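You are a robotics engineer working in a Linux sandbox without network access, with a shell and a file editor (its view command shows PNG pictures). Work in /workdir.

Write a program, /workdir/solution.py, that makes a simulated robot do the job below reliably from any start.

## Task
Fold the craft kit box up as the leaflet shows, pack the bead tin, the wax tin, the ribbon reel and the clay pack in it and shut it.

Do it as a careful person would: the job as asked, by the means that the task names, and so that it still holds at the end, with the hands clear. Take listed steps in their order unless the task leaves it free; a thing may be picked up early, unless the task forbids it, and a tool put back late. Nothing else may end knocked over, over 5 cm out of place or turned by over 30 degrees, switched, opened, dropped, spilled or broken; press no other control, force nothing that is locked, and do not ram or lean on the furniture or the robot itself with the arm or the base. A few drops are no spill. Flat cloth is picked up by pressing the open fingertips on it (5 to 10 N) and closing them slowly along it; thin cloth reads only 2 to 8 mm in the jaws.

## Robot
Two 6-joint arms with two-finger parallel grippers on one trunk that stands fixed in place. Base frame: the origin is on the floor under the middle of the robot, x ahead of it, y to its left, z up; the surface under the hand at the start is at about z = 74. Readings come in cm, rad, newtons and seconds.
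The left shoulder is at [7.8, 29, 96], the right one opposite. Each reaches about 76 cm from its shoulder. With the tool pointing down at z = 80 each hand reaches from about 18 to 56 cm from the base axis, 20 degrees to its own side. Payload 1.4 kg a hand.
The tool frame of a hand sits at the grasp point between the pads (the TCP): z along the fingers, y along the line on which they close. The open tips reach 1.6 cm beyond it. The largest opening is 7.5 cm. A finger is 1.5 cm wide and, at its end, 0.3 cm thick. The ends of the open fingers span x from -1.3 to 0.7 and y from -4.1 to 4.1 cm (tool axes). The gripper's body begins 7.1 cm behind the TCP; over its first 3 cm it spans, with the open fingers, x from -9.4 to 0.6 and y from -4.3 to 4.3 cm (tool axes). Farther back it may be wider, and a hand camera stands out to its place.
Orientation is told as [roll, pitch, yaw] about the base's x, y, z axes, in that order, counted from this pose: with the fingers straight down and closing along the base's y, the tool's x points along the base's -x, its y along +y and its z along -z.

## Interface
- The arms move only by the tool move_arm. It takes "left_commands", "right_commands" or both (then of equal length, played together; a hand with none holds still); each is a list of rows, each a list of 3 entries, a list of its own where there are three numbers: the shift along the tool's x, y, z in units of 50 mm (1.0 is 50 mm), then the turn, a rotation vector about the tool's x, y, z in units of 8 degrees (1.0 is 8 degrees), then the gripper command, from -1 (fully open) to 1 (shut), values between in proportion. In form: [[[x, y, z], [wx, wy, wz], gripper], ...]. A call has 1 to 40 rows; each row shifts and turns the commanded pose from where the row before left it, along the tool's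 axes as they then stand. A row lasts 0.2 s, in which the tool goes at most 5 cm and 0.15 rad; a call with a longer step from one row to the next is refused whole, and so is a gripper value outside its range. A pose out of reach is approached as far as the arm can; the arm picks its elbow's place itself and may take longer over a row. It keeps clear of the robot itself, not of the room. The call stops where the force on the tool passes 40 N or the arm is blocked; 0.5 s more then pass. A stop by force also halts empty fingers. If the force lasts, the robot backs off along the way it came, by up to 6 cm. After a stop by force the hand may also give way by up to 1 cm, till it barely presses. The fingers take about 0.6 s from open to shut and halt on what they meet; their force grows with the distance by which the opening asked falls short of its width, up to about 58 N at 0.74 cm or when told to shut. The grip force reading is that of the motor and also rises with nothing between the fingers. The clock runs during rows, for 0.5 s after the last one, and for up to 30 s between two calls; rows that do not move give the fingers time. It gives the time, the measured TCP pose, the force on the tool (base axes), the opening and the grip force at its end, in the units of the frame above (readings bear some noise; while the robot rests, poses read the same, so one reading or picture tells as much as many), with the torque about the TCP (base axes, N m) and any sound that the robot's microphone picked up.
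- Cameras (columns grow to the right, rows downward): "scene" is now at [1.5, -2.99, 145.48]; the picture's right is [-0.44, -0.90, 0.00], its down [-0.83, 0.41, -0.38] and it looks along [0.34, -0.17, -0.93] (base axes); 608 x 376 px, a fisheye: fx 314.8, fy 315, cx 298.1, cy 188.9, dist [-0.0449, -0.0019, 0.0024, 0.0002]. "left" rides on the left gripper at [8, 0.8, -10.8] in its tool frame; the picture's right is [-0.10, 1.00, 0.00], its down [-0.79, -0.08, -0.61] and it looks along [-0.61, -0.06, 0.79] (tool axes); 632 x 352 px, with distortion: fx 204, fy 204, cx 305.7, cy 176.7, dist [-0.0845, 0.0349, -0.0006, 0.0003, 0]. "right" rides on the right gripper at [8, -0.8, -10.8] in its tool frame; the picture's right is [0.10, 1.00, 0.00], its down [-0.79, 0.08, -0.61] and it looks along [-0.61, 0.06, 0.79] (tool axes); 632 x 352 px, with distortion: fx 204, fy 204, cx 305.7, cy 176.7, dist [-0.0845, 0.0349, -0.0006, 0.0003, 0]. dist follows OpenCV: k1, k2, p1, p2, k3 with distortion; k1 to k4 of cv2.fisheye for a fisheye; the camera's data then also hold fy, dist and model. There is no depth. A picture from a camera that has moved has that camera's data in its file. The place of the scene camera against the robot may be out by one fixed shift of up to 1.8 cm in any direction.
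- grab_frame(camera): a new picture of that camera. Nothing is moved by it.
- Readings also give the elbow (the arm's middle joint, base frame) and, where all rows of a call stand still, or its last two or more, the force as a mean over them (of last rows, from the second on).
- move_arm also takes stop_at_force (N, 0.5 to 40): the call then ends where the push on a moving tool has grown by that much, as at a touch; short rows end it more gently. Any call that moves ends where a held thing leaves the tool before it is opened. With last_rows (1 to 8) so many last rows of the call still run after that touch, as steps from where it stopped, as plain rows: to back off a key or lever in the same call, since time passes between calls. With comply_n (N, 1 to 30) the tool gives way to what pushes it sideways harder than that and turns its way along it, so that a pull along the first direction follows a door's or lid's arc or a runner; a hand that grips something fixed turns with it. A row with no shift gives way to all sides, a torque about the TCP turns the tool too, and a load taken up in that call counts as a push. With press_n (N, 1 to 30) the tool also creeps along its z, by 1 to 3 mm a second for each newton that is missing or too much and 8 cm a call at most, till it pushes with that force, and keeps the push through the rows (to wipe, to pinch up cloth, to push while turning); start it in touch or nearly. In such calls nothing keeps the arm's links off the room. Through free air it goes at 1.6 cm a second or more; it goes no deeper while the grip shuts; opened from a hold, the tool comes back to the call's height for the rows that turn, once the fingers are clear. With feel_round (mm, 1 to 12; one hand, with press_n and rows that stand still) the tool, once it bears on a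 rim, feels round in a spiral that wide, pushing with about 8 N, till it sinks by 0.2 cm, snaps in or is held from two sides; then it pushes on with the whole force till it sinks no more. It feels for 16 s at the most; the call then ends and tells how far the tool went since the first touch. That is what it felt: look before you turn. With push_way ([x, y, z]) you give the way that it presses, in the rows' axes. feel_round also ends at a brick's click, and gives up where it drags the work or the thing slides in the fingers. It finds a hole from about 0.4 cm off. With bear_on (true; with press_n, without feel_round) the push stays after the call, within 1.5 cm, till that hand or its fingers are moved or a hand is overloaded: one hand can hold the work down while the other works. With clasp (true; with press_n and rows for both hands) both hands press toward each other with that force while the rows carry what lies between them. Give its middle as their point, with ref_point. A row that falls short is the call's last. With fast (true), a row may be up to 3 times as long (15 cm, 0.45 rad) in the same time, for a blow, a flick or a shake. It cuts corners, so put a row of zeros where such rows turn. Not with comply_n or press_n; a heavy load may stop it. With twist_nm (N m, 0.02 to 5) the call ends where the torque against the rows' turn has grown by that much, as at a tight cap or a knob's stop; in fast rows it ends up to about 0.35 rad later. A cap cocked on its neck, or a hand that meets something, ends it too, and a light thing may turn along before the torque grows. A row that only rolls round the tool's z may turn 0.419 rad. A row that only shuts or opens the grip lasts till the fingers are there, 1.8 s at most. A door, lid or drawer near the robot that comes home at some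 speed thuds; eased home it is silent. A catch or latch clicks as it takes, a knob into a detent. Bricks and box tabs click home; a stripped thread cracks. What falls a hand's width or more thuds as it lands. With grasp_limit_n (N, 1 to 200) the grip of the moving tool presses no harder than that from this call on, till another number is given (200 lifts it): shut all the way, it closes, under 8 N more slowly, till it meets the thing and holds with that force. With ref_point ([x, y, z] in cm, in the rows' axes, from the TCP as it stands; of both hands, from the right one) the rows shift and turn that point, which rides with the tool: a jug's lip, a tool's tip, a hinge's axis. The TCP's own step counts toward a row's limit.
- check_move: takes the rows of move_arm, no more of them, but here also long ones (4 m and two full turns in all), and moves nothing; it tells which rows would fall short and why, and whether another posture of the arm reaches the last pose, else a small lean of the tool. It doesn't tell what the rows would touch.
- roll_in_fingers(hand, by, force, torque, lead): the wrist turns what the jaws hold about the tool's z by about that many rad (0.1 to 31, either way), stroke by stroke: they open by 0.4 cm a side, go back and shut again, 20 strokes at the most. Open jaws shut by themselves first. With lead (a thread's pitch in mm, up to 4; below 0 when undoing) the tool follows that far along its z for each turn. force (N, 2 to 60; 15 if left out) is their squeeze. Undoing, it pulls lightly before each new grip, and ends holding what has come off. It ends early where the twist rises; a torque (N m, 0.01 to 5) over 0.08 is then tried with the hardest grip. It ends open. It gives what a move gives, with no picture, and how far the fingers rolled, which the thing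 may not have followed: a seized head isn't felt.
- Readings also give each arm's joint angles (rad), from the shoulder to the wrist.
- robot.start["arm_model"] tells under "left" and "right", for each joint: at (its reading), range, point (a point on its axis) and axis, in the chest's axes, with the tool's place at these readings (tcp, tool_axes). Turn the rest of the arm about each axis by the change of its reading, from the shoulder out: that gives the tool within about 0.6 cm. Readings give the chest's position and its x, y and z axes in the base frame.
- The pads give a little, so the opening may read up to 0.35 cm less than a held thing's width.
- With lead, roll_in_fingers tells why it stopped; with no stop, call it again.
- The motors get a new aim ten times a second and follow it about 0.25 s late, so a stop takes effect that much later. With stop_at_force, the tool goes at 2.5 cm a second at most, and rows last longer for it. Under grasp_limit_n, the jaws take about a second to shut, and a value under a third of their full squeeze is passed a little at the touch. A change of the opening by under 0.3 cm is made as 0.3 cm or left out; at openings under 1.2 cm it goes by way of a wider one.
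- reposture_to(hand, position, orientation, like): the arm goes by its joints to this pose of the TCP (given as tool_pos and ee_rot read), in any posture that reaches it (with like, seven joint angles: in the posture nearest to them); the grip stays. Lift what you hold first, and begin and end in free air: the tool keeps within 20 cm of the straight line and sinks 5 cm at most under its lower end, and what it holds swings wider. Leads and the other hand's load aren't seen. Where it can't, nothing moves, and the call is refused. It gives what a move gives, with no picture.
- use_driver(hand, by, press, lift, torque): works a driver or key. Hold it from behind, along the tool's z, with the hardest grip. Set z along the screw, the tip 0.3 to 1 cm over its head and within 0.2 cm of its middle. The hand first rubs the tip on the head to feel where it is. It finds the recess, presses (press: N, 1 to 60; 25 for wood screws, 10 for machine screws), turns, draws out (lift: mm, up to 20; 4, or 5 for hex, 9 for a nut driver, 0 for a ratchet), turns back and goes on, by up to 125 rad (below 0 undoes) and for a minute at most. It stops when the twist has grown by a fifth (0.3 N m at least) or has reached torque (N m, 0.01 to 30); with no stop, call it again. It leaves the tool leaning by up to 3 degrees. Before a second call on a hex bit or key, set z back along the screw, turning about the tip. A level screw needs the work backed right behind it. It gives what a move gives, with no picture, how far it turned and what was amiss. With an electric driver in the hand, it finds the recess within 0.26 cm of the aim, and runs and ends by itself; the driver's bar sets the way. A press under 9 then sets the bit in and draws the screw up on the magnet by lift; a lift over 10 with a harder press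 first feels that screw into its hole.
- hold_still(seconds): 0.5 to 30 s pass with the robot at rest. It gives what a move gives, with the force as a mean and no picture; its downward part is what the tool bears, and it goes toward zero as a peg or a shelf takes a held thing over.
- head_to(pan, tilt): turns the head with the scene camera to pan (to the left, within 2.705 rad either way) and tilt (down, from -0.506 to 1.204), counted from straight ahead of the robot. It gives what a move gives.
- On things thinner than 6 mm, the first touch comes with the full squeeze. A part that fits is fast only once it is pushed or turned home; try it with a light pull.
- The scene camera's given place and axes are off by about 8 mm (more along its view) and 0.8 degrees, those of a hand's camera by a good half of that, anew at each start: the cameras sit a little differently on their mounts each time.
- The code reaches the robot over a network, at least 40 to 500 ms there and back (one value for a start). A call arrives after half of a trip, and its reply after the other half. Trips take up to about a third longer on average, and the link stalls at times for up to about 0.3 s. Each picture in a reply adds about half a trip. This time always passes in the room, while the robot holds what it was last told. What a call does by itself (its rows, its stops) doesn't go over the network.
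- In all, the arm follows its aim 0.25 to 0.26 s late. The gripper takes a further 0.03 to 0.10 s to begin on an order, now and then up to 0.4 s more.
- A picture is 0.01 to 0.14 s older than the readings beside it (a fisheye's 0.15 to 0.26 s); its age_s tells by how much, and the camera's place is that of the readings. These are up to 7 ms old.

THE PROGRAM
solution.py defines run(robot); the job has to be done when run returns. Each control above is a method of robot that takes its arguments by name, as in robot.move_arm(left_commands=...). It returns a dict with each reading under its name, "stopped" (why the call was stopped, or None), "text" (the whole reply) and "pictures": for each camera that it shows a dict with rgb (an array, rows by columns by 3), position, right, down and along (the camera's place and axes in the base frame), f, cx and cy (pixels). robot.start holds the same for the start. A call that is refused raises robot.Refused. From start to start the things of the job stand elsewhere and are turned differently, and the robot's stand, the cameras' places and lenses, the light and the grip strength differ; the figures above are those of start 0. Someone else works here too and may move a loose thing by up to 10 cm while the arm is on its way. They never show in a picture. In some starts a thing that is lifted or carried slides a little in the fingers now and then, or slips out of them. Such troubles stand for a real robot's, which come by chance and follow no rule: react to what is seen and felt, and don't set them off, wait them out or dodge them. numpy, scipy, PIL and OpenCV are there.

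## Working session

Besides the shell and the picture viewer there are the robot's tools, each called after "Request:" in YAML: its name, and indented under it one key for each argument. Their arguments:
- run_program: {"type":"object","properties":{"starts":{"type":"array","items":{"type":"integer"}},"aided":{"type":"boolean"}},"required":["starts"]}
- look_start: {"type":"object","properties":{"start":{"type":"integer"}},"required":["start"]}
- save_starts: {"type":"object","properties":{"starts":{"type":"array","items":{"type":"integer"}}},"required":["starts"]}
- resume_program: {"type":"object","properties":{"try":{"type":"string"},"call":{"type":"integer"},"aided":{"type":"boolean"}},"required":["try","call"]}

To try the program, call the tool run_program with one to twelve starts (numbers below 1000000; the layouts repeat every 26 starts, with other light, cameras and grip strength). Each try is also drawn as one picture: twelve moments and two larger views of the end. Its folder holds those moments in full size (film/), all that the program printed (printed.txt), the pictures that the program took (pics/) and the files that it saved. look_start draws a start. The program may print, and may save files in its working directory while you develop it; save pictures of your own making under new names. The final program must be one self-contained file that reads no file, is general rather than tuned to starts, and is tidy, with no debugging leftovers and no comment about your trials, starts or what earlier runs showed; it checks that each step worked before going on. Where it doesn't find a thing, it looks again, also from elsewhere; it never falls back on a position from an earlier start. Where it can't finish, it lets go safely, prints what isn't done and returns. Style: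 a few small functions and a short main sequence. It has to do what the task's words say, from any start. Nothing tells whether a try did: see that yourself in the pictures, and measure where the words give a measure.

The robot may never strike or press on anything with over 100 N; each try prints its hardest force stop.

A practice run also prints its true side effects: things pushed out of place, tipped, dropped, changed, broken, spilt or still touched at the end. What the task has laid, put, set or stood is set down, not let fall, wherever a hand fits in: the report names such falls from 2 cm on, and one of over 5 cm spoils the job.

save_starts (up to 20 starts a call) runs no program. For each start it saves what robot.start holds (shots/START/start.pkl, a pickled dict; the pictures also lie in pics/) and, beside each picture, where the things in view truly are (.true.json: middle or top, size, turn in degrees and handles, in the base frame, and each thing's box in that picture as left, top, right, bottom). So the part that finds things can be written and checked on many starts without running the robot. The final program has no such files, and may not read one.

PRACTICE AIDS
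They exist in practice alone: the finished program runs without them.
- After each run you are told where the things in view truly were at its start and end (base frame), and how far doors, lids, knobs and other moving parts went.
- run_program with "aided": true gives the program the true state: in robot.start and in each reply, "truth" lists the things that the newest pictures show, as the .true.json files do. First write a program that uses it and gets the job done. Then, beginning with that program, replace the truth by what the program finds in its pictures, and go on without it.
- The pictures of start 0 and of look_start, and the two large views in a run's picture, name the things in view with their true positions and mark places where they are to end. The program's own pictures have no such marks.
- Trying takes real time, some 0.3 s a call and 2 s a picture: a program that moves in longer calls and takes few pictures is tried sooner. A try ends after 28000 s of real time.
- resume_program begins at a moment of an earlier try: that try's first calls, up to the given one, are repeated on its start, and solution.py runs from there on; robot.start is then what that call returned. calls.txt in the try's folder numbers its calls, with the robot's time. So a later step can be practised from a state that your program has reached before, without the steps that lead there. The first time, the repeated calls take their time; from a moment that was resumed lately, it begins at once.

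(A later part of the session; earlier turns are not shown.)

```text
truly, at the start (base frame, cm): craft kit box middle [34.9, 7.7, 74.1], turned -21.0 degrees; bead tin middle [60.6, 5.2, 75.3], turned -122.0 degrees; craft kit box inside top [34.9, 7.8, 74.3], turned -21.0 degrees; wax tin middle [55.5, -2.9, 75.3], turned -122.0 degrees; ribbon reel middle [68.7, 0.1, 75.3], turned -122.0 degrees; clay pack middle [63.6, -8.0, 75.3], turned -122.0 degrees; craft kit box back wall middle [38.4, 17.1, 74.1], turned to -0.0 degrees (shut 90.0, open 0.0); craft kit box left back ear middle [28.1, 20.9, 74.1], turned to 0.0 degrees (shut 90.0, open 0.0); craft kit box lid middle [41.8, 26.0, 74.1], turned to 0.0 degrees (shut 90.0, open 0.0); craft kit box inner wall middle [29.4, -6.8, 74.1], turned to -0.0 degrees (shut 90.0, open 0.0); craft kit box right front ear middle [41.6, -5.8, 74.1], turned to -0.0 degrees (shut 90.0, open 0.0); craft kit box left side middle [24.5, 11.6, 74.1], turned to 0.0 degrees (shut 90.0, open 0.0); craft kit box left lid wing middle [32.5, 29.9, 74.1], turned to 0.0 degrees (shut 90.0, open 0.0); craft kit box wall top middle [30.3, -4.3, 74.1], turned to -0.0 degrees (shut 90.0, open 0.0); craft kit box right back ear middle [48.8, 13.1, 74.1], turned to 0.0 degrees (shut 90.0, open 0.0); craft kit box front wall middle [31.3, -1.8, 74.1], turned to -0.0 degrees (shut 90.0, open 0.0)
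truly, at the end (base frame, cm): craft kit box inside top [34.0, 17.7, 74.3], turned -11.0 degrees; craft kit box lid middle [34.1, 18.2, 78.6], turned to 95.1 degrees (shut 90.0, open 0.0); craft kit box back wall middle [35.4, 25.2, 76.6], turned to 87.6 degrees (shut 90.0, open 0.0); craft kit box left side middle [25.5, 19.2, 76.6], turned to 89.7 degrees (shut 90.0, open 0.0); craft kit box wall top middle [32.6, 10.3, 79.0], turned to 90.0 degrees (shut 90.0, open 0.0); craft kit box lid flap middle [32.7, 11.1, 76.3], turned to 84.4 degrees (shut 90.0, open 0.0); craft kit box right side middle [42.5, 15.9, 76.6], turned to 89.7 degrees (shut 90.0, open 0.0); craft kit box front wall middle [32.5, 10.0, 76.6], turned to 89.4 degrees (shut 90.0, open 0.0); box folding leaflet middle [15.2, 59.5, 87.3], turned -42.0 degrees
truly, parts that move: craft kit box back wall turns from 90 (shut) to 0 (open) degrees: -0 at the start, -0.6 to 90.5 on the way, 87.6 at the end; craft kit box left back ear turns from 90 (shut) to 0 (open) degrees: 0 at the start, -15.8 to 166.4 on the way, 89.8 at the end; craft kit box lid turns from 90 (shut) to 0 (open) degrees: 0 at the start, -2.5 to 95.1 on the way, 95.1 at the end; craft kit box inner wall turns from 90 (shut) to 0 (open) degrees: -0 at the start, -6.5 to 116.4 on the way, 89.3 at the end; craft kit box right front ear turns from 90 (shut) to 0 (open) degrees: -0 at the start, -19.4 to 163.3 on the way, 89.6 at the end; craft kit box left side turns from 90 (shut) to 0 (open) degrees: 0 at the start, 0 to 143.2 on the way, 89.7 at the end; craft kit box left lid wing turns from 90 (shut) to 0 (open) degrees: 0 at the start, 0 to 153.3 on the way, 92.8 at the end; craft kit box wall top turns from 90 (shut) to 0 (open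) degrees: -0 at the start, -0.4 to 105.6 on the way, 90 at the end

start 202: the program ran to its end; ended at 1485 s after 617 calls; force stops 0; side effects: none; picture: runs/079_start202/film.png
truly, at the start (base frame, cm): craft kit box middle [39.7, 16.0, 74.1], turned -31.0 degrees; bead tin middle [58.8, -4.1, 75.3], turned -17.0 degrees; craft kit box inside top [39.7, 16.2, 74.3], turned -31.0 degrees; wax tin middle [68.0, -6.9, 75.3], turned -17.0 degrees; ribbon reel middle [61.6, 5.1, 75.3], turned -17.0 degrees; clay pack middle [70.8, 2.2, 75.3], turned -17.0 degrees; craft kit box left side middle [30.1, 21.7, 74.1], turned to 0.0 degrees (shut 90.0, open 0.0); craft kit box front wall middle [34.5, 7.4, 74.1], turned to -0.0 degrees (shut 90.0, open 0.0); craft kit box left front ear middle [24.9, 12.9, 74.1], turned to -0.0 degrees (shut 90.0, open 0.0); craft kit box back wall middle [44.8, 24.7, 74.1], turned to -0.0 degrees (shut 90.0, open 0.0); craft kit box left back ear middle [35.3, 30.3, 74.1], turned to 0.0 degrees (shut 90.0, open 0.0); craft kit box wall top middle [33.1, 5.0, 74.1], turned to -0.0 degrees (shut 90.0, open 0.0); craft kit box inner wall middle [31.7, 2.7, 74.1], turned to 0.0 degrees (shut 90.0, open 0.0); craft kit box right side middle [49.2, 10.3, 74.1], turned to 0.0 degrees (shut 90.0, open 0.0); craft kit box right front ear middle [43.9, 1.6, 74.1], turned to -0.0 degrees (shut 90.0, open 0.0); craft kit box right back ear middle [54.3, 19.0, 74.1], turned to 0.0 degrees (shut 90.0, open 0.0)
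truly, at the end (base frame, cm): craft kit box middle [37.4, 13.3, 74.1], turned 162.0 degrees; craft kit box wall top middle [39.7, 20.3, 79.0], turned to 87.0 degrees (shut 90.0, open 0.0); craft kit box right lid wing middle [29.7, 15.4, 77.1], turned to 97.6 degrees (shut 90.0, open 0.0); craft kit box right side middle [29.1, 16.1, 76.6], turned to 89.7 degrees (shut 90.0, open 0.0); craft kit box lid flap middle [39.4, 19.5, 76.8], turned to 86.5 degrees (shut 90.0, open 0.0); craft kit box front wall middle [39.8, 20.6, 76.6], turned to 89.4 degrees (shut 90.0, open 0.0); craft kit box inner wall middle [39.5, 19.9, 76.6], turned to 92.1 degrees (shut 90.0, open 0.0); craft kit box lid middle [37.1, 12.7, 78.9], turned to 93.1 degrees (shut 90.0, open 0.0); craft kit box right back ear middle [29.4, 8.2, 76.6], turned to 89.4 degrees (shut 90.0, open 0.0); craft kit box back wall middle [34.9, 6.0, 76.6], turned to 87.4 degrees (shut 90.0, open 0.0); craft kit box left side middle [45.6, 10.6, 76.6], turned to 89.7 degrees (shut 90.0, open 0.0); box folding leaflet middle [19.3, 57.7, 87.3], turned -59.0 degrees
truly, parts that move: craft kit box left side turns from 90 (shut) to 0 (open) degrees: 0 at the start, 0 to 146.1 on the way, 89.7 at the end; craft kit box front wall turns from 90 (shut) to 0 (open) degrees: -0 at the start, -0.1 to 90.7 on the way, 89.4 at the end; craft kit box left front ear turns from 90 (shut) to 0 (open) degrees: -0 at the start, -24.1 to 168.3 on the way, 89.6 at the end; craft kit box back wall turns from 90 (shut) to 0 (open) degrees: -0 at the start, -0.9 to 90.5 on the way, 87.4 at the end; craft kit box left back ear turns from 90 (shut) to 0 (open) degrees: 0 at the start, -24.2 to 169.7 on the way, 87.7 at the end; craft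 kit box wall top turns from 90 (shut) to 0 (open) degrees: -0 at the start, -0 to 96.7 on the way, 87 at the end; craft kit box inner wall turns from 90 (shut) to 0 (open) degrees: 0 at the start, 0 to 115.9 on the way, 92.1 at the end; craft kit box right side turns from 90 (shut) to 0 (open) degrees: 0 at the start, 0 to 143 on the way, 89.7 at the end

start 182: the program ran to its end; ended at 1354 s after 539 calls; force stops 0; side effects: none; picture: runs/079_start182/film.png
truly, at the start (base frame, cm): craft kit box middle [37.7, 16.8, 74.1], turned -98.0 degrees; bead tin middle [58.1, -12.1, 75.3], turned 171.0 degrees; craft kit box inside top [37.9, 16.8, 74.3], turned -98.0 degrees; wax tin middle [48.6, -10.6, 75.3], turned 171.0 degrees; ribbon reel middle [56.5, -21.6, 75.3], turned 171.0 degrees; clay pack middle [47.0, -20.1, 75.3], turned 171.0 degrees; craft kit box front wall middle [27.7, 18.3, 74.1], turned to -0.0 degrees (shut 90.0, open 0.0); craft kit box right side middle [36.2, 5.9, 74.1], turned to 0.0 degrees (shut 90.0, open 0.0); craft kit box wall top middle [25.0, 18.6, 74.1], turned to -0.0 degrees (shut 90.0, open 0.0); craft kit box back wall middle [47.7, 15.4, 74.1], turned to -0.0 degrees (shut 90.0, open 0.0); craft kit box left side middle [39.3, 27.8, 74.1], turned to 0.0 degrees (shut 90.0, open 0.0); craft kit box right front ear middle [26.0, 7.3, 74.1], turned to -0.0 degrees (shut 90.0, open 0.0); craft kit box inner wall middle [22.3, 19.0, 74.1], turned to -0.0 degrees (shut 90.0, open 0.0); craft kit box left front ear middle [29.1, 29.2, 74.1], turned to -0.0 degrees (shut 90.0, open 0.0); craft kit box right back ear middle [46.1, 4.5, 74.1], turned to 0.0 degrees (shut 90.0, open 0.0); craft kit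 box left back ear middle [49.2, 26.4, 74.1], turned to 0.0 degrees (shut 90.0, open 0.0)
truly, at the end (base frame, cm): craft kit box middle [40.5, 5.3, 74.1], turned 21.0 degrees; craft kit box inside top [40.4, 5.5, 74.3], turned 21.0 degrees; craft kit box back wall middle [37.6, 12.6, 76.6], turned to 87.5 degrees (shut 90.0, open 0.0); craft kit box left back ear middle [32.2, 10.0, 76.6], turned to 89.4 degrees (shut 90.0, open 0.0); craft kit box lid middle [40.2, 6.0, 78.8], turned to 93.5 degrees (shut 90.0, open 0.0); craft kit box left lid wing middle [32.8, 2.8, 77.0], turned to 93.8 degrees (shut 90.0, open 0.0); craft kit box left side middle [32.4, 2.2, 76.6], turned to 89.8 degrees (shut 90.0, open 0.0); craft kit box right side middle [48.5, 8.5, 76.6], turned to 89.9 degrees (shut 90.0, open 0.0); craft kit box wall top middle [43.2, -1.5, 79.0], turned to 89.3 degrees (shut 90.0, open 0.0); supplies tray middle [52.6, -16.1, 74.5], turned 171.0 degrees; craft kit box front wall middle [43.3, -1.8, 76.6], turned to 89.4 degrees (shut 90.0, open 0.0); craft kit box inner wall middle [43.0, -1.1, 76.6], turned to 89.9 degrees (shut 90.0, open 0.0); craft kit box lid flap middle [42.9, -0.7, 76.7], turned to 86.2 degrees (shut 90.0, open 0.0); box folding leaflet middle [52.2, 62.2, 87.3], turned -91.0 degrees
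truly, parts that move: craft kit box front wall turns from 90 (shut) to 0 (open) degrees: -0 at the start, -0 to 90.7 on the way, 89.4 at the end; craft kit box right side turns from 90 (shut) to 0 (open) degrees: 0 at the start, 0 to 146.1 on the way, 89.9 at the end; craft kit box wall top turns from 90 (shut) to 0 (open) degrees: -0 at the start, -0.1 to 92.1 on the way, 89.3 at the end; craft kit box back wall turns from 90 (shut) to 0 (open) degrees: -0 at the start, -0.9 to 90.5 on the way, 87.5 at the end; craft kit box left side turns from 90 (shut) to 0 (open) degrees: 0 at the start, 0 to 142.8 on the way, 89.8 at the end; craft kit box right front ear turns from 90 (shut) to 0 (open) degrees: -0 at the start, -22.5 to 167.1 on the way, 89.6 at the end; craft kit box inner wall turns from 90 (shut) to 0 (open) degrees: -0 at the start, -0 to 103.6 on the way, 89.9 at the end; craft kit box left front ear turns from 90 (shut) to 0 (open) degrees: -0 at the start, -16.5 to 148.5 on the way, 89.6 at the end

start 187: the program ran to its end; ended at 1437 s after 552 calls; force stops 0; side effects: none; picture: runs/079_start187/film.png
truly, at the start (base frame, cm): craft kit box middle [39.9, 15.9, 74.1], turned -81.0 degrees; bead tin middle [50.1, -24.4, 75.3], turned 68.0 degrees; craft kit box inside top [40.1, 15.9, 74.3], turned -81.0 degrees; wax tin middle [53.8, -15.6, 75.3], turned 68.0 degrees; ribbon reel middle [41.2, -20.8, 75.3], turned 68.0 degrees; clay pack middle [44.9, -11.9, 75.3], turned 68.0 degrees; craft kit box front wall middle [30.0, 14.3, 74.1], turned to -0.0 degrees (shut 90.0, open 0.0); craft kit box wall top middle [27.3, 13.9, 74.1], turned to -0.0 degrees (shut 90.0, open 0.0); craft kit box inner wall middle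 [24.6, 13.4, 74.1], turned to 0.0 degrees (shut 90.0, open 0.0); craft kit box right front ear middle [31.6, 3.4, 74.1], turned to -0.0 degrees (shut 90.0, open 0.0); supplies tray middle [47.5, -18.2, 74.5], turned 68.0 degrees; craft kit box right side middle [41.7, 5.0, 74.1], turned to 0.0 degrees (shut 90.0, open 0.0); craft kit box left front ear middle [28.1, 25.2, 74.1], turned to -0.0 degrees (shut 90.0, open 0.0); craft kit box left side middle [38.2, 26.8, 74.1], turned to 0.0 degrees (shut 90.0, open 0.0); craft kit box back wall middle [49.9, 17.5, 74.1], turned to -0.0 degrees (shut 90.0, open 0.0); craft kit box right back ear middle [51.6, 6.6, 74.1], turned to 0.0 degrees (shut 90.0, open 0.0)
truly, at the end (base frame, cm): craft kit box inside top [30.2, 3.7, 74.3], turned 9.0 degrees; craft kit box back wall middle [29.0, 11.2, 76.6], turned to 87.4 degrees (shut 90.0, open 0.0); craft kit box lid middle [30.1, 4.2, 79.0], turned to 92.4 degrees (shut 90.0, open 0.0); craft kit box wall top middle [31.4, -3.7, 79.0], turned to 85.2 degrees (shut 90.0, open 0.0); craft kit box front wall middle [31.4, -4.1, 76.6], turned to 89.4 degrees (shut 90.0, open 0.0); supplies tray middle [47.5, -18.2, 74.5], turned 68.0 degrees; craft kit box inner wall middle [31.3, -3.4, 76.6], turned to 93.9 degrees (shut 90.0, open 0.0); craft kit box lid flap middle [31.2, -2.9, 77.0], turned to 87.2 degrees (shut 90.0, open 0.0); craft kit box right side middle [38.8, 4.9, 76.6], turned to 89.7 degrees (shut 90.0, open 0.0); craft kit box left lid wing middle [22.3, 2.6, 77.2], turned to 96.9 degrees (shut 90.0, open 0.0); craft kit box left side middle [21.7, 2.1, 76.6], turned to 91.0 degrees (shut 90.0, open 0.0)
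truly, parts that move: craft kit box front wall turns from 90 (shut) to 0 (open) degrees: -0 at the start, -0.2 to 90.7 on the way, 89.4 at the end; craft kit box wall top turns from 90 (shut) to 0 (open) degrees: -0 at the start, -0.1 to 97 on the way, 85.2 at the end; craft kit box inner wall turns from 90 (shut) to 0 (open) degrees: 0 at the start, 0 to 122.4 on the way, 93.9 at the end; craft kit box right front ear turns from 90 (shut) to 0 (open) degrees: -0 at the start, -28.1 to 159 on the way, 89.6 at the end; craft kit box right side turns from 90 (shut) to 0 (open) degrees: 0 at the start, 0 to 146.5 on the way, 89.7 at the end; craft kit box left front ear turns from 90 (shut) to 0 (open) degrees: -0 at the start, -16.2 to 149.5 on the way, 89.6 at the end; craft kit box left side turns from 90 (shut) to 0 (open) degrees: 0 at the start, 0 to 142.8 on the way, 91 at the end; craft kit box back wall turns from 90 (shut) to 0 (open) degrees: -0 at the start, -1 to 90.5 on the way, 87.4 at the end

start 194: the program ran to its end; ended at 1567 s after 685 calls; force stops 1, the hardest at 40 N; side effects: none; picture: runs/079_start194/film.png
truly, at the start (base frame, cm): craft kit box middle [42.0, 11.6, 74.1], turned -82.0 degrees; bead tin middle [27.8, -20.9, 75.3], turned -38.0 degrees; craft kit box inside top [42.2, 11.6, 74.3], turned -82.0 degrees; wax tin middle [35.4, -26.7, 75.3], turned -38.0 degrees; ribbon reel middle [33.7, -13.3, 75.3], turned -38.0 degrees; clay pack middle [41.3, -19.1, 75.3], turned -38.0 degrees; craft kit box front wall middle [32.1, 10.1, 74.1], turned to -0.0 degrees (shut 90.0, open 0.0); craft kit box wall top middle [29.4, 9.7, 74.1], turned to -0.0 degrees (shut 90.0, open 0.0); supplies tray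 middle [34.5, -20.0, 74.5], turned -38.0 degrees; craft kit box inner wall middle [26.7, 9.3, 74.1], turned to 0.0 degrees (shut 90.0, open 0.0); craft kit box left front ear middle [30.3, 21.0, 74.1], turned to -0.0 degrees (shut 90.0, open 0.0); craft kit box right front ear middle [33.5, -0.9, 74.1], turned to -0.0 degrees (shut 90.0, open 0.0); craft kit box left side middle [40.4, 22.5, 74.1], turned to 0.0 degrees (shut 90.0, open 0.0); craft kit box right side middle [43.7, 0.6, 74.1], turned to 0.0 degrees (shut 90.0, open 0.0); craft kit box back wall middle [52.0, 13.1, 74.1], turned to -0.0 degrees (shut 90.0, open 0.0); craft kit box left back ear middle [50.3, 24.0, 74.1], turned to 0.0 degrees (shut 90.0, open 0.0)
truly, at the end (base frame, cm): craft kit box middle [42.5, 7.1, 74.1], turned -158.0 degrees; craft kit box wall top middle [39.7, 13.9, 79.0], turned to 81.3 degrees (shut 90.0, open 0.0); supplies tray middle [34.5, -20.0, 74.5], turned -38.0 degrees; craft kit box right front ear middle [34.4, 11.7, 76.6], turned to 89.6 degrees (shut 90.0, open 0.0); craft kit box front wall middle [39.6, 14.2, 76.6], turned to 89.5 degrees (shut 90.0, open 0.0); craft kit box inner wall middle [39.9, 13.5, 76.7], turned to 97.8 degrees (shut 90.0, open 0.0); craft kit box lid flap middle [40.0, 13.1, 76.9], turned to 86.9 degrees (shut 90.0, open 0.0); craft kit box lid middle [42.8, 6.4, 78.9], turned to 92.8 degrees (shut 90.0, open 0.0); craft kit box right lid wing middle [35.1, 3.6, 77.1], turned to 92.1 degrees (shut 90.0, open 0.0); craft kit box right side middle [34.5, 3.8, 76.6], turned to 89.7 degrees (shut 90.0, open 0.0); craft kit box left side middle [50.5, 10.3, 76.6], turned to 89.7 degrees (shut 90.0, open 0.0); craft kit box right back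 ear middle [39.7, -2.0, 76.6], turned to 89.4 degrees (shut 90.0, open 0.0); craft kit box back wall middle [45.4, -0.1, 76.6], turned to 87.4 degrees (shut 90.0, open 0.0); box folding leaflet middle [56.2, 52.2, 87.3], turned -106.0 degrees
truly, parts that move: craft kit box front wall turns from 90 (shut) to 0 (open) degrees: -0 at the start, -0.6 to 90.7 on the way, 89.5 at the end; craft kit box wall top turns from 90 (shut) to 0 (open) degrees: -0 at the start, -0.2 to 89.8 on the way, 81.3 at the end; craft kit box inner wall turns from 90 (shut) to 0 (open) degrees: 0 at the start, 0 to 109.9 on the way, 97.8 at the end; craft kit box left front ear turns from 90 (shut) to 0 (open) degrees: -0 at the start, -10.2 to 151.3 on the way, 89.6 at the end; craft kit box right front ear turns from 90 (shut) to 0 (open) degrees: -0 at the start, -14.3 to 162.4 on the way, 89.6 at the end; craft kit box left side turns from 90 (shut) to 0 (open) degrees: 0 at the start, 0 to 140.3 on the way, 89.7 at the end; craft kit box right side turns from 90 (shut) to 0 (open) degrees: 0 at the start, 0 to 142.3 on the way, 89.7 at the end; craft kit box back wall turns from 90 (shut) to 0 (open) degrees: -0 at the start, -0.9 to 90.5 on the way, 87.4 at the end

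start 203: the program ran to its end; ended at 1216 s after 560 calls; force stops 0; side effects: none; picture: runs/079_start203/film.png
truly, at the start (base frame, cm): craft kit box middle [42.5, 20.7, 74.1], turned -52.0 degrees; bead tin middle [57.6, 2.5, 75.3], turned -137.0 degrees; craft kit box inside top [42.6, 20.8, 74.3], turned -52.0 degrees; wax tin middle [50.5, -4.0, 75.3], turned -137.0 degrees; ribbon reel middle [64.0, -4.6, 75.3], turned -137.0 degrees; clay pack middle [57.0, -11.1, 75.3], turned -137.0 degrees; craft kit box left front ear middle [27.6, 23.0, 74.1], turned to -0.0 degrees (shut 90.0, open 0.0); craft kit box front wall middle [34.6, 14.4, 74.1], turned to -0.0 degrees (shut 90.0, open 0.0); craft kit box wall top middle [32.4, 12.8, 74.1], turned to -0.0 degrees (shut 90.0, open 0.0); craft kit box left side middle [35.7, 29.4, 74.1], turned to 0.0 degrees (shut 90.0, open 0.0); craft kit box inner wall middle [30.3, 11.1, 74.1], turned to 0.0 degrees (shut 90.0, open 0.0); craft kit box right front ear middle [41.3, 5.7, 74.1], turned to -0.0 degrees (shut 90.0, open 0.0); craft kit box left back ear middle [43.6, 35.5, 74.1], turned to 0.0 degrees (shut 90.0, open 0.0); craft kit box back wall middle [50.4, 26.9, 74.1], turned to -0.0 degrees (shut 90.0, open 0.0); craft kit box right side middle [49.3, 12.0, 74.1], turned to 0.0 degrees (shut 90.0, open 0.0); craft kit box right back ear middle [57.2, 18.2, 74.1], turned to 0.0 degrees (shut 90.0, open 0.0)
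truly, at the end (base frame, cm): craft kit box middle [37.4, 7.7, 74.1], turned -8.0 degrees; craft kit box inside top [37.4, 7.8, 74.3], turned -8.0 degrees; craft kit box left back ear middle [32.6, 15.8, 76.5], turned to 89.4 degrees (shut 90.0, open 0.0); craft kit box back wall middle [38.5, 15.3, 76.6], turned to 87.5 degrees (shut 90.0, open 0.0); craft kit box left lid wing middle [29.7, 9.2, 76.9], turned to 99.5 degrees (shut 90.0, open 0.0); craft kit box lid middle [37.5, 8.4, 78.7], turned to 94.5 degrees (shut 90.0, open 0.0); craft kit box left side middle [28.9, 8.9, 76.6], turned to 90.4 degrees (shut 90.0, open 0.0); craft kit box wall top middle [36.4, 0.4, 79.0], turned to 89.0 degrees (shut 90.0, open 0.0); craft kit box right side middle [46.0, 6.4, 76.6], turned to 89.7 degrees (shut 90.0, open 0.0); craft kit box lid flap middle [36.5, 1.2, 76.5], turned to 85.2 degrees (shut 90.0, open 0.0); craft kit box inner wall middle [36.4, 0.8, 76.6], turned to 90.2 degrees (shut 90.0, open 0.0); craft kit box front wall middle [36.3, 0.1, 76.6], turned to 89.4 degrees (shut 90.0, open 0.0); box folding leaflet middle [22.7, 60.9, 87.3], turned -47.0 degrees; supplies tray middle [57.4, -4.5, 74.5], turned -137.0 degrees
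truly, parts that move: craft kit box left front ear turns from 90 (shut) to 0 (open) degrees: -0 at the start, -15.2 to 157.7 on the way, 89.6 at the end; craft kit box front wall turns from 90 (shut) to 0 (open) degrees: -0 at the start, -0 to 90.8 on the way, 89.4 at the end; craft kit box wall top turns from 90 (shut) to 0 (open) degrees: -0 at the start, -0 to 95 on the way, 89 at the end; craft kit box left side turns from 90 (shut) to 0 (open) degrees: 0 at the start, 0 to 142.5 on the way, 90.4 at the end; craft kit box inner wall turns from 90 (shut) to 0 (open) degrees: 0 at the start, 0 to 110.5 on the way, 90.2 at the end; craft kit box right front ear turns from 90 (shut) to 0 (open) degrees: -0 at the start, -14 to 157.1 on the way, 89.6 at the end; craft kit box left back ear turns from 90 (shut) to 0 (open) degrees: 0 at the start, -15.2 to 170.6 on the way, 89.4 at the end; craft kit box back wall turns from 90 (shut) to 0 (open) degrees: -0 at the start, -1 to 90.5 on the way, 87.5 at the end
```

```bash
cd /workdir && for s in 165 158 184 191 193 199 196 202 182 187 194 203; do echo "== $s"; cat runs/079_start$s/printed.txt; done; cat tmp/chk.py; cat tmp/strip.py
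```

```text
== 165
== 158
== 184
== 191
== 193
== 199
== 196
== 202
== 182
== 187
== 194
== 203
import sys,glob,json,re,os
import numpy as np, cv2
# per try: the scene picture taken last with both arms parked before the lid came up is not known, so pick the latest
# scene picture that shows the most white, gold and orange inside the pink box, and the last film frame
def inside_score(im):
    hsv=cv2.cvtColor(im,cv2.COLOR_BGR2HSV); h,s,v=[hsv[...,i].astype(int) for i in range(3)]
    pink=(((h>160)|(h<6))&(s>35)&(s<150)&(v>90)).astype(np.uint8)
    pink=cv2.morphologyEx(pink,cv2.MORPH_OPEN,np.ones((2,2),np.uint8))
    n,lab,st,c=cv2.connectedComponentsWithStats(pink)
    if n<2: return 0,(300,200)
    k=1+st[1:,4].argmax(); m=(lab==k).astype(np.uint8)
    hull=np.zeros_like(m); cv2.fillConvexPoly(hull,cv2.convexHull(cv2.findNonZero(m)),1)
    dark=((v<80)&(hull>0)).sum()
    sat=((s>150)&(v>90)&(hull>0)).sum()
    return sat-dark/3, c[k]
rows=[]
for s in sys.argv[3:]:
    run=f'runs/{sys.argv[2]}_start{s}'
    fs=sorted(glob.glob(run+'/pics/*_scene.png'),key=lambda f:int(os.path.basename(f).split('_')[0]))[-16:]
    ims=[cv2.imread(f) for f in fs]; sc=[inside_score(i) for i in ims]
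    i=int(np.argmax([a+4*j for j,(a,_) in enumerate(sc)])); x,y=map(int,sc[i][1])
    x=np.clip(x,90,518); y=np.clip(y,94,282)
    a=cv2.resize(ims[i][y-94:y+94,x-90:x+90],None,fx=1.6,fy=1.6,interpolation=cv2.INTER_CUBIC)
    b=cv2.imread(sorted(glob.glob(run+'/film/11_*'))[0]); b=cv2.resize(b,(608,376))[30:331,130:500]
    b=cv2.resize(b,(b.shape[1],a.shape[0]))
    t=np.hstack([a,b]); cv2.putText(t,f'{s} {os.path.basename(fs[i])[:3]}',(4,18),0,0.6,(0,255,0),2); rows.append(t)
while len(rows)%3: rows.append(np.zeros_like(rows[0]))
cv2.imwrite(sys.argv[1],np.vstack([np.hstack(rows[i:i+3]) for i in range(0,len(rows),3)]))
import sys,glob,os
import numpy as np, cv2
rows=[]
for spec in sys.argv[2:]:
    run,a,b=spec.split(':')
    fs=sorted(glob.glob(f'runs/{run}/pics/*_scene.png'),key=lambda f:int(os.path.basename(f).split('_')[0]))[int(a):int(b) or None]
    ts=[]
    for f in fs:
        t=cv2.imread(f)[70:310,150:430].copy(); cv2.putText(t,run[9:]+' '+os.path.basename(f)[:3],(4,16),0,0.5,(0,255,0),2); ts.append(t)
    rows.append(np.hstack(ts))
cv2.imwrite(sys.argv[1],np.vstack(rows))
```

```bash
cd /workdir && python3 tmp/chk.py tmp/c1.png 079 165 158 184 191 193 199 && python3 tmp/chk.py tmp/c2.png 079 196 202 182 187 194 203; ls -la tmp/c1.png tmp/c2.png
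```

```text
-rw-r--r-- 1 agent agent 1412908 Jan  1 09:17 tmp/c1.png
-rw-r--r-- 1 agent agent 1456150 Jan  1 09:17 tmp/c2.png
```

View /workdir/tmp/c1.png

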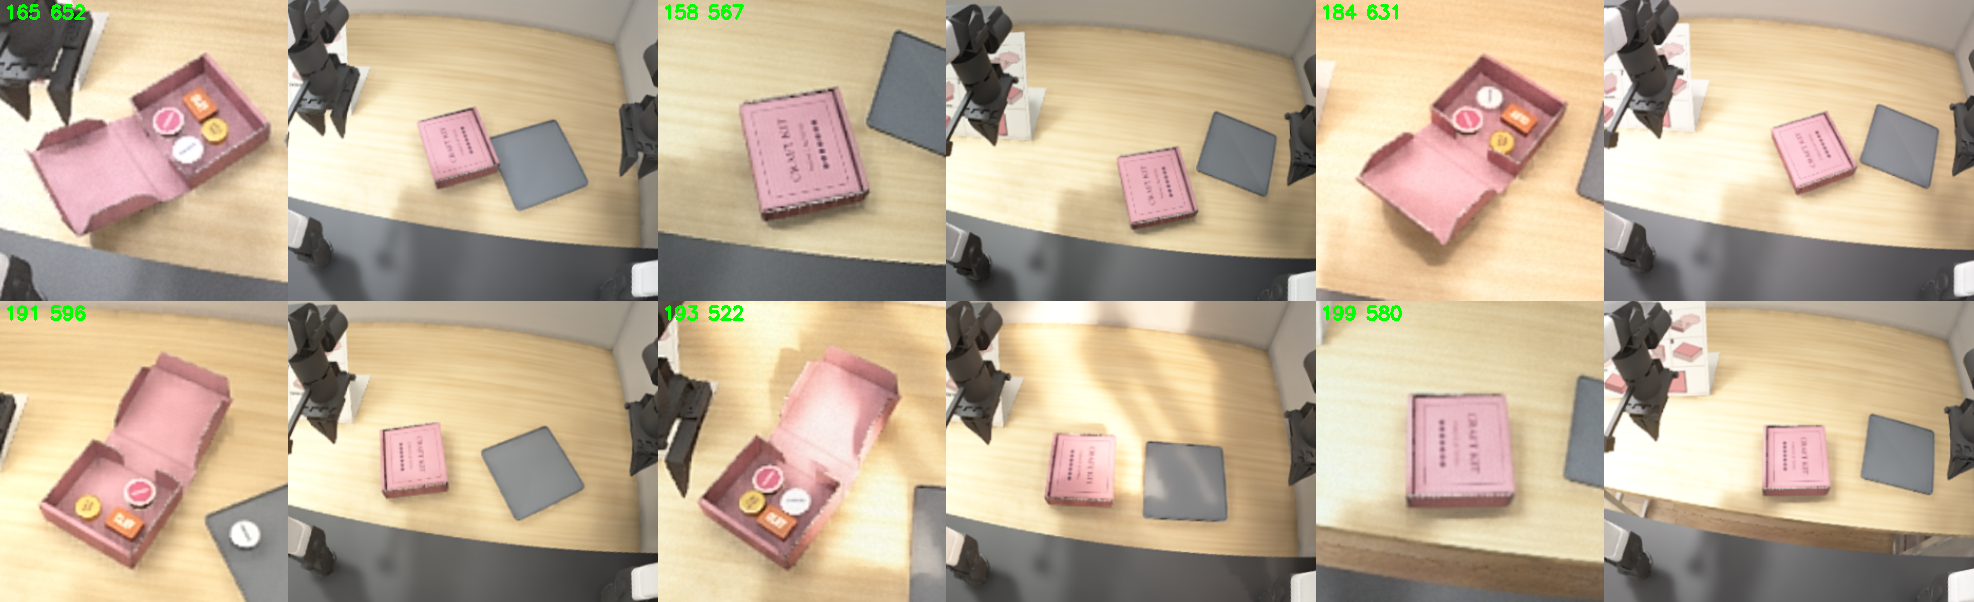

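View /workdir/tmp/c2.png

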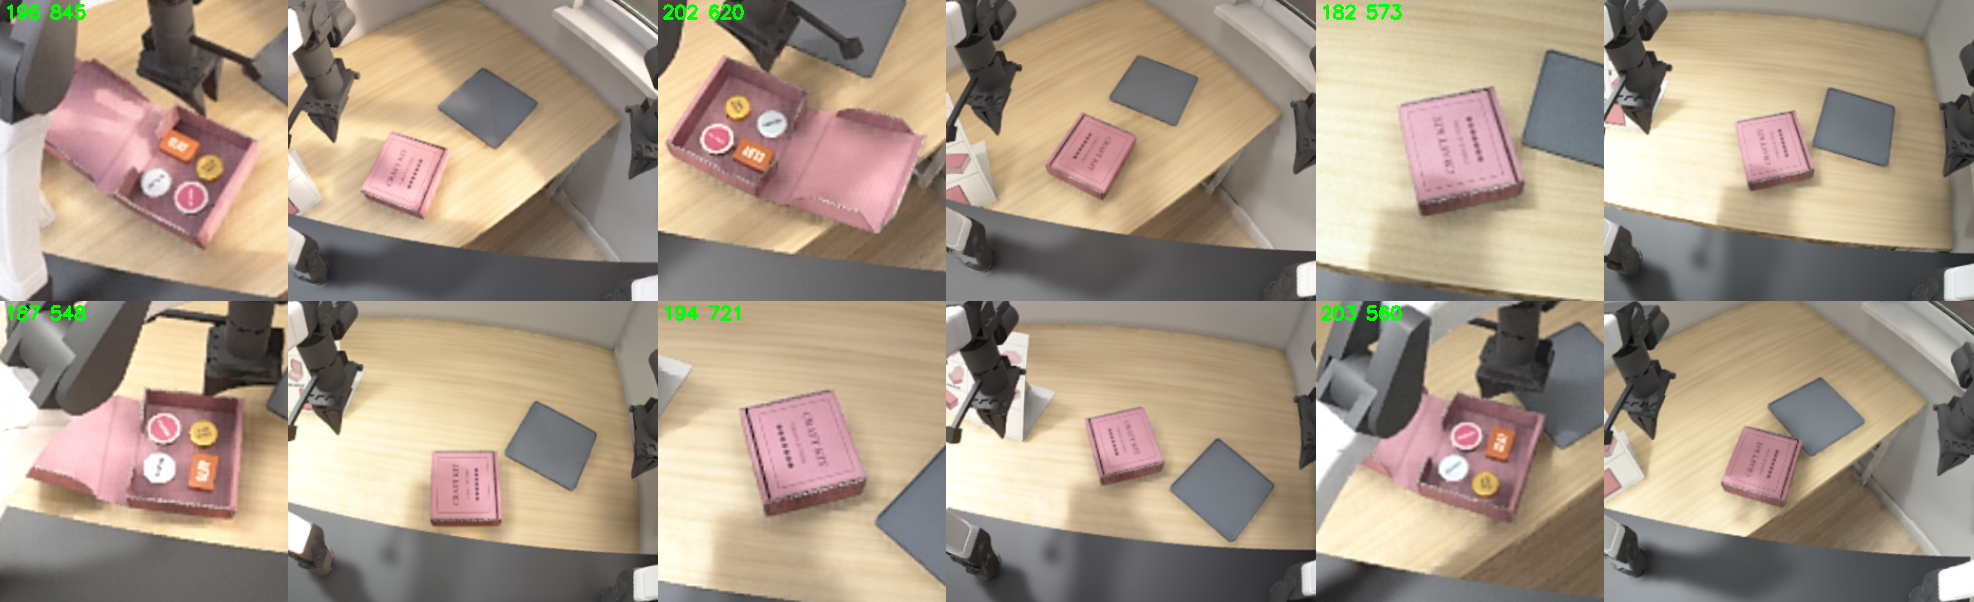

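```bash
cd /workdir && cmp solution.py dev/final_079.py && echo "solution.py is the version that was run"; ls -ld --time-style=full-iso runs/079_start*/film.png | awk '{print $7, $9}'
```

```text
solution.py is the version that was run
00:00:00.000000000 runs/079_start158/film.png
00:00:00.000000000 runs/079_start165/film.png
00:00:00.000000000 runs/079_start182/film.png
00:00:00.000000000 runs/079_start184/film.png
00:00:00.000000000 runs/079_start187/film.png
00:00:00.000000000 runs/079_start191/film.png
00:00:00.000000000 runs/079_start193/film.png
00:00:00.000000000 runs/079_start194/film.png
00:00:00.000000000 runs/079_start196/film.png
00:00:00.000000000 runs/079_start199/film.png
00:00:00.000000000 runs/079_start202/film.png
00:00:00.000000000 runs/079_start203/film.png
```

```bash
cd /workdir && python3 tmp/strip.py tmp/c3.png 079_start158:-12:-5 079_start191:-12:-5 079_start199:-12:-5 079_start182:-12:-5 079_start194:-12:-5
```

```text
(no output)
```

View /workdir/tmp/c3.png

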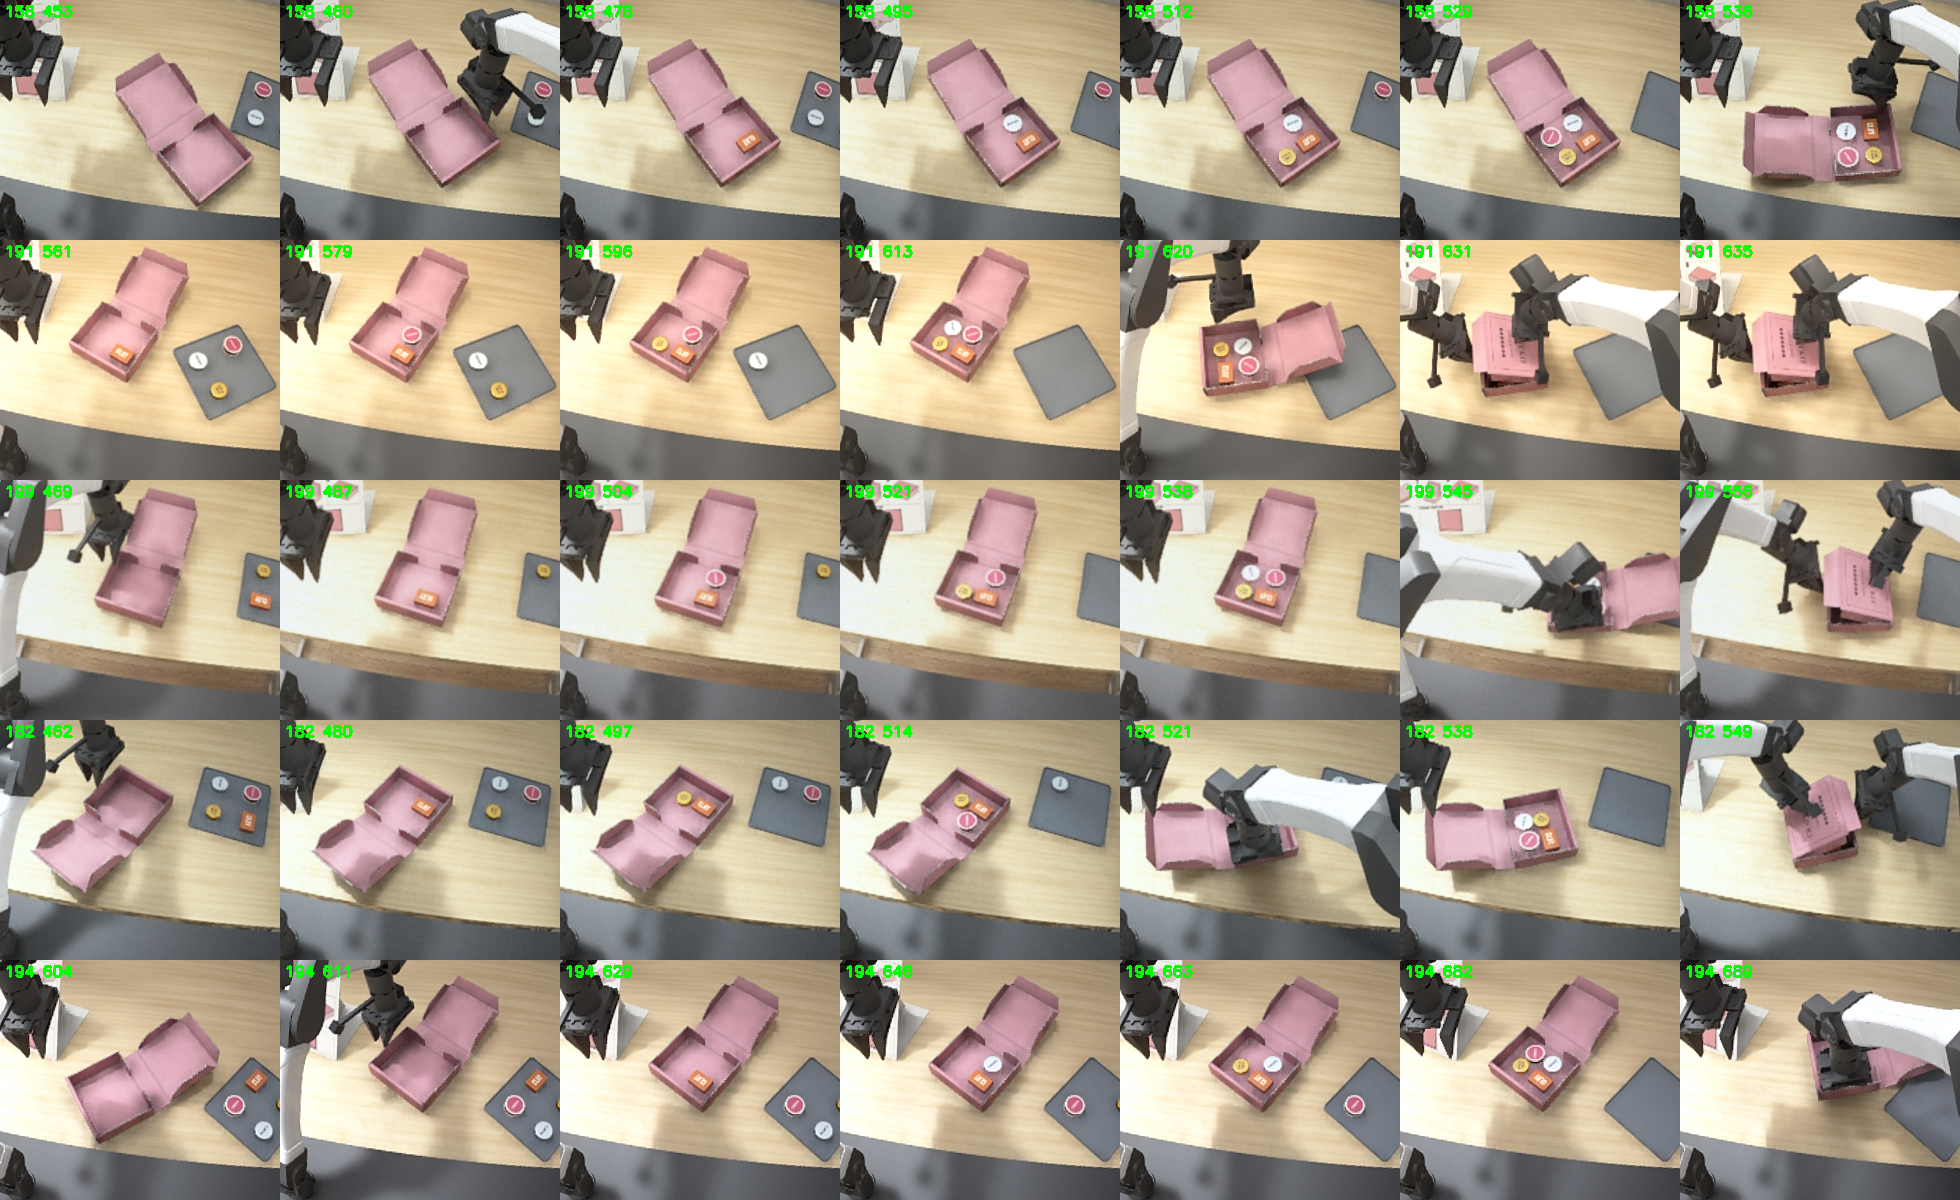

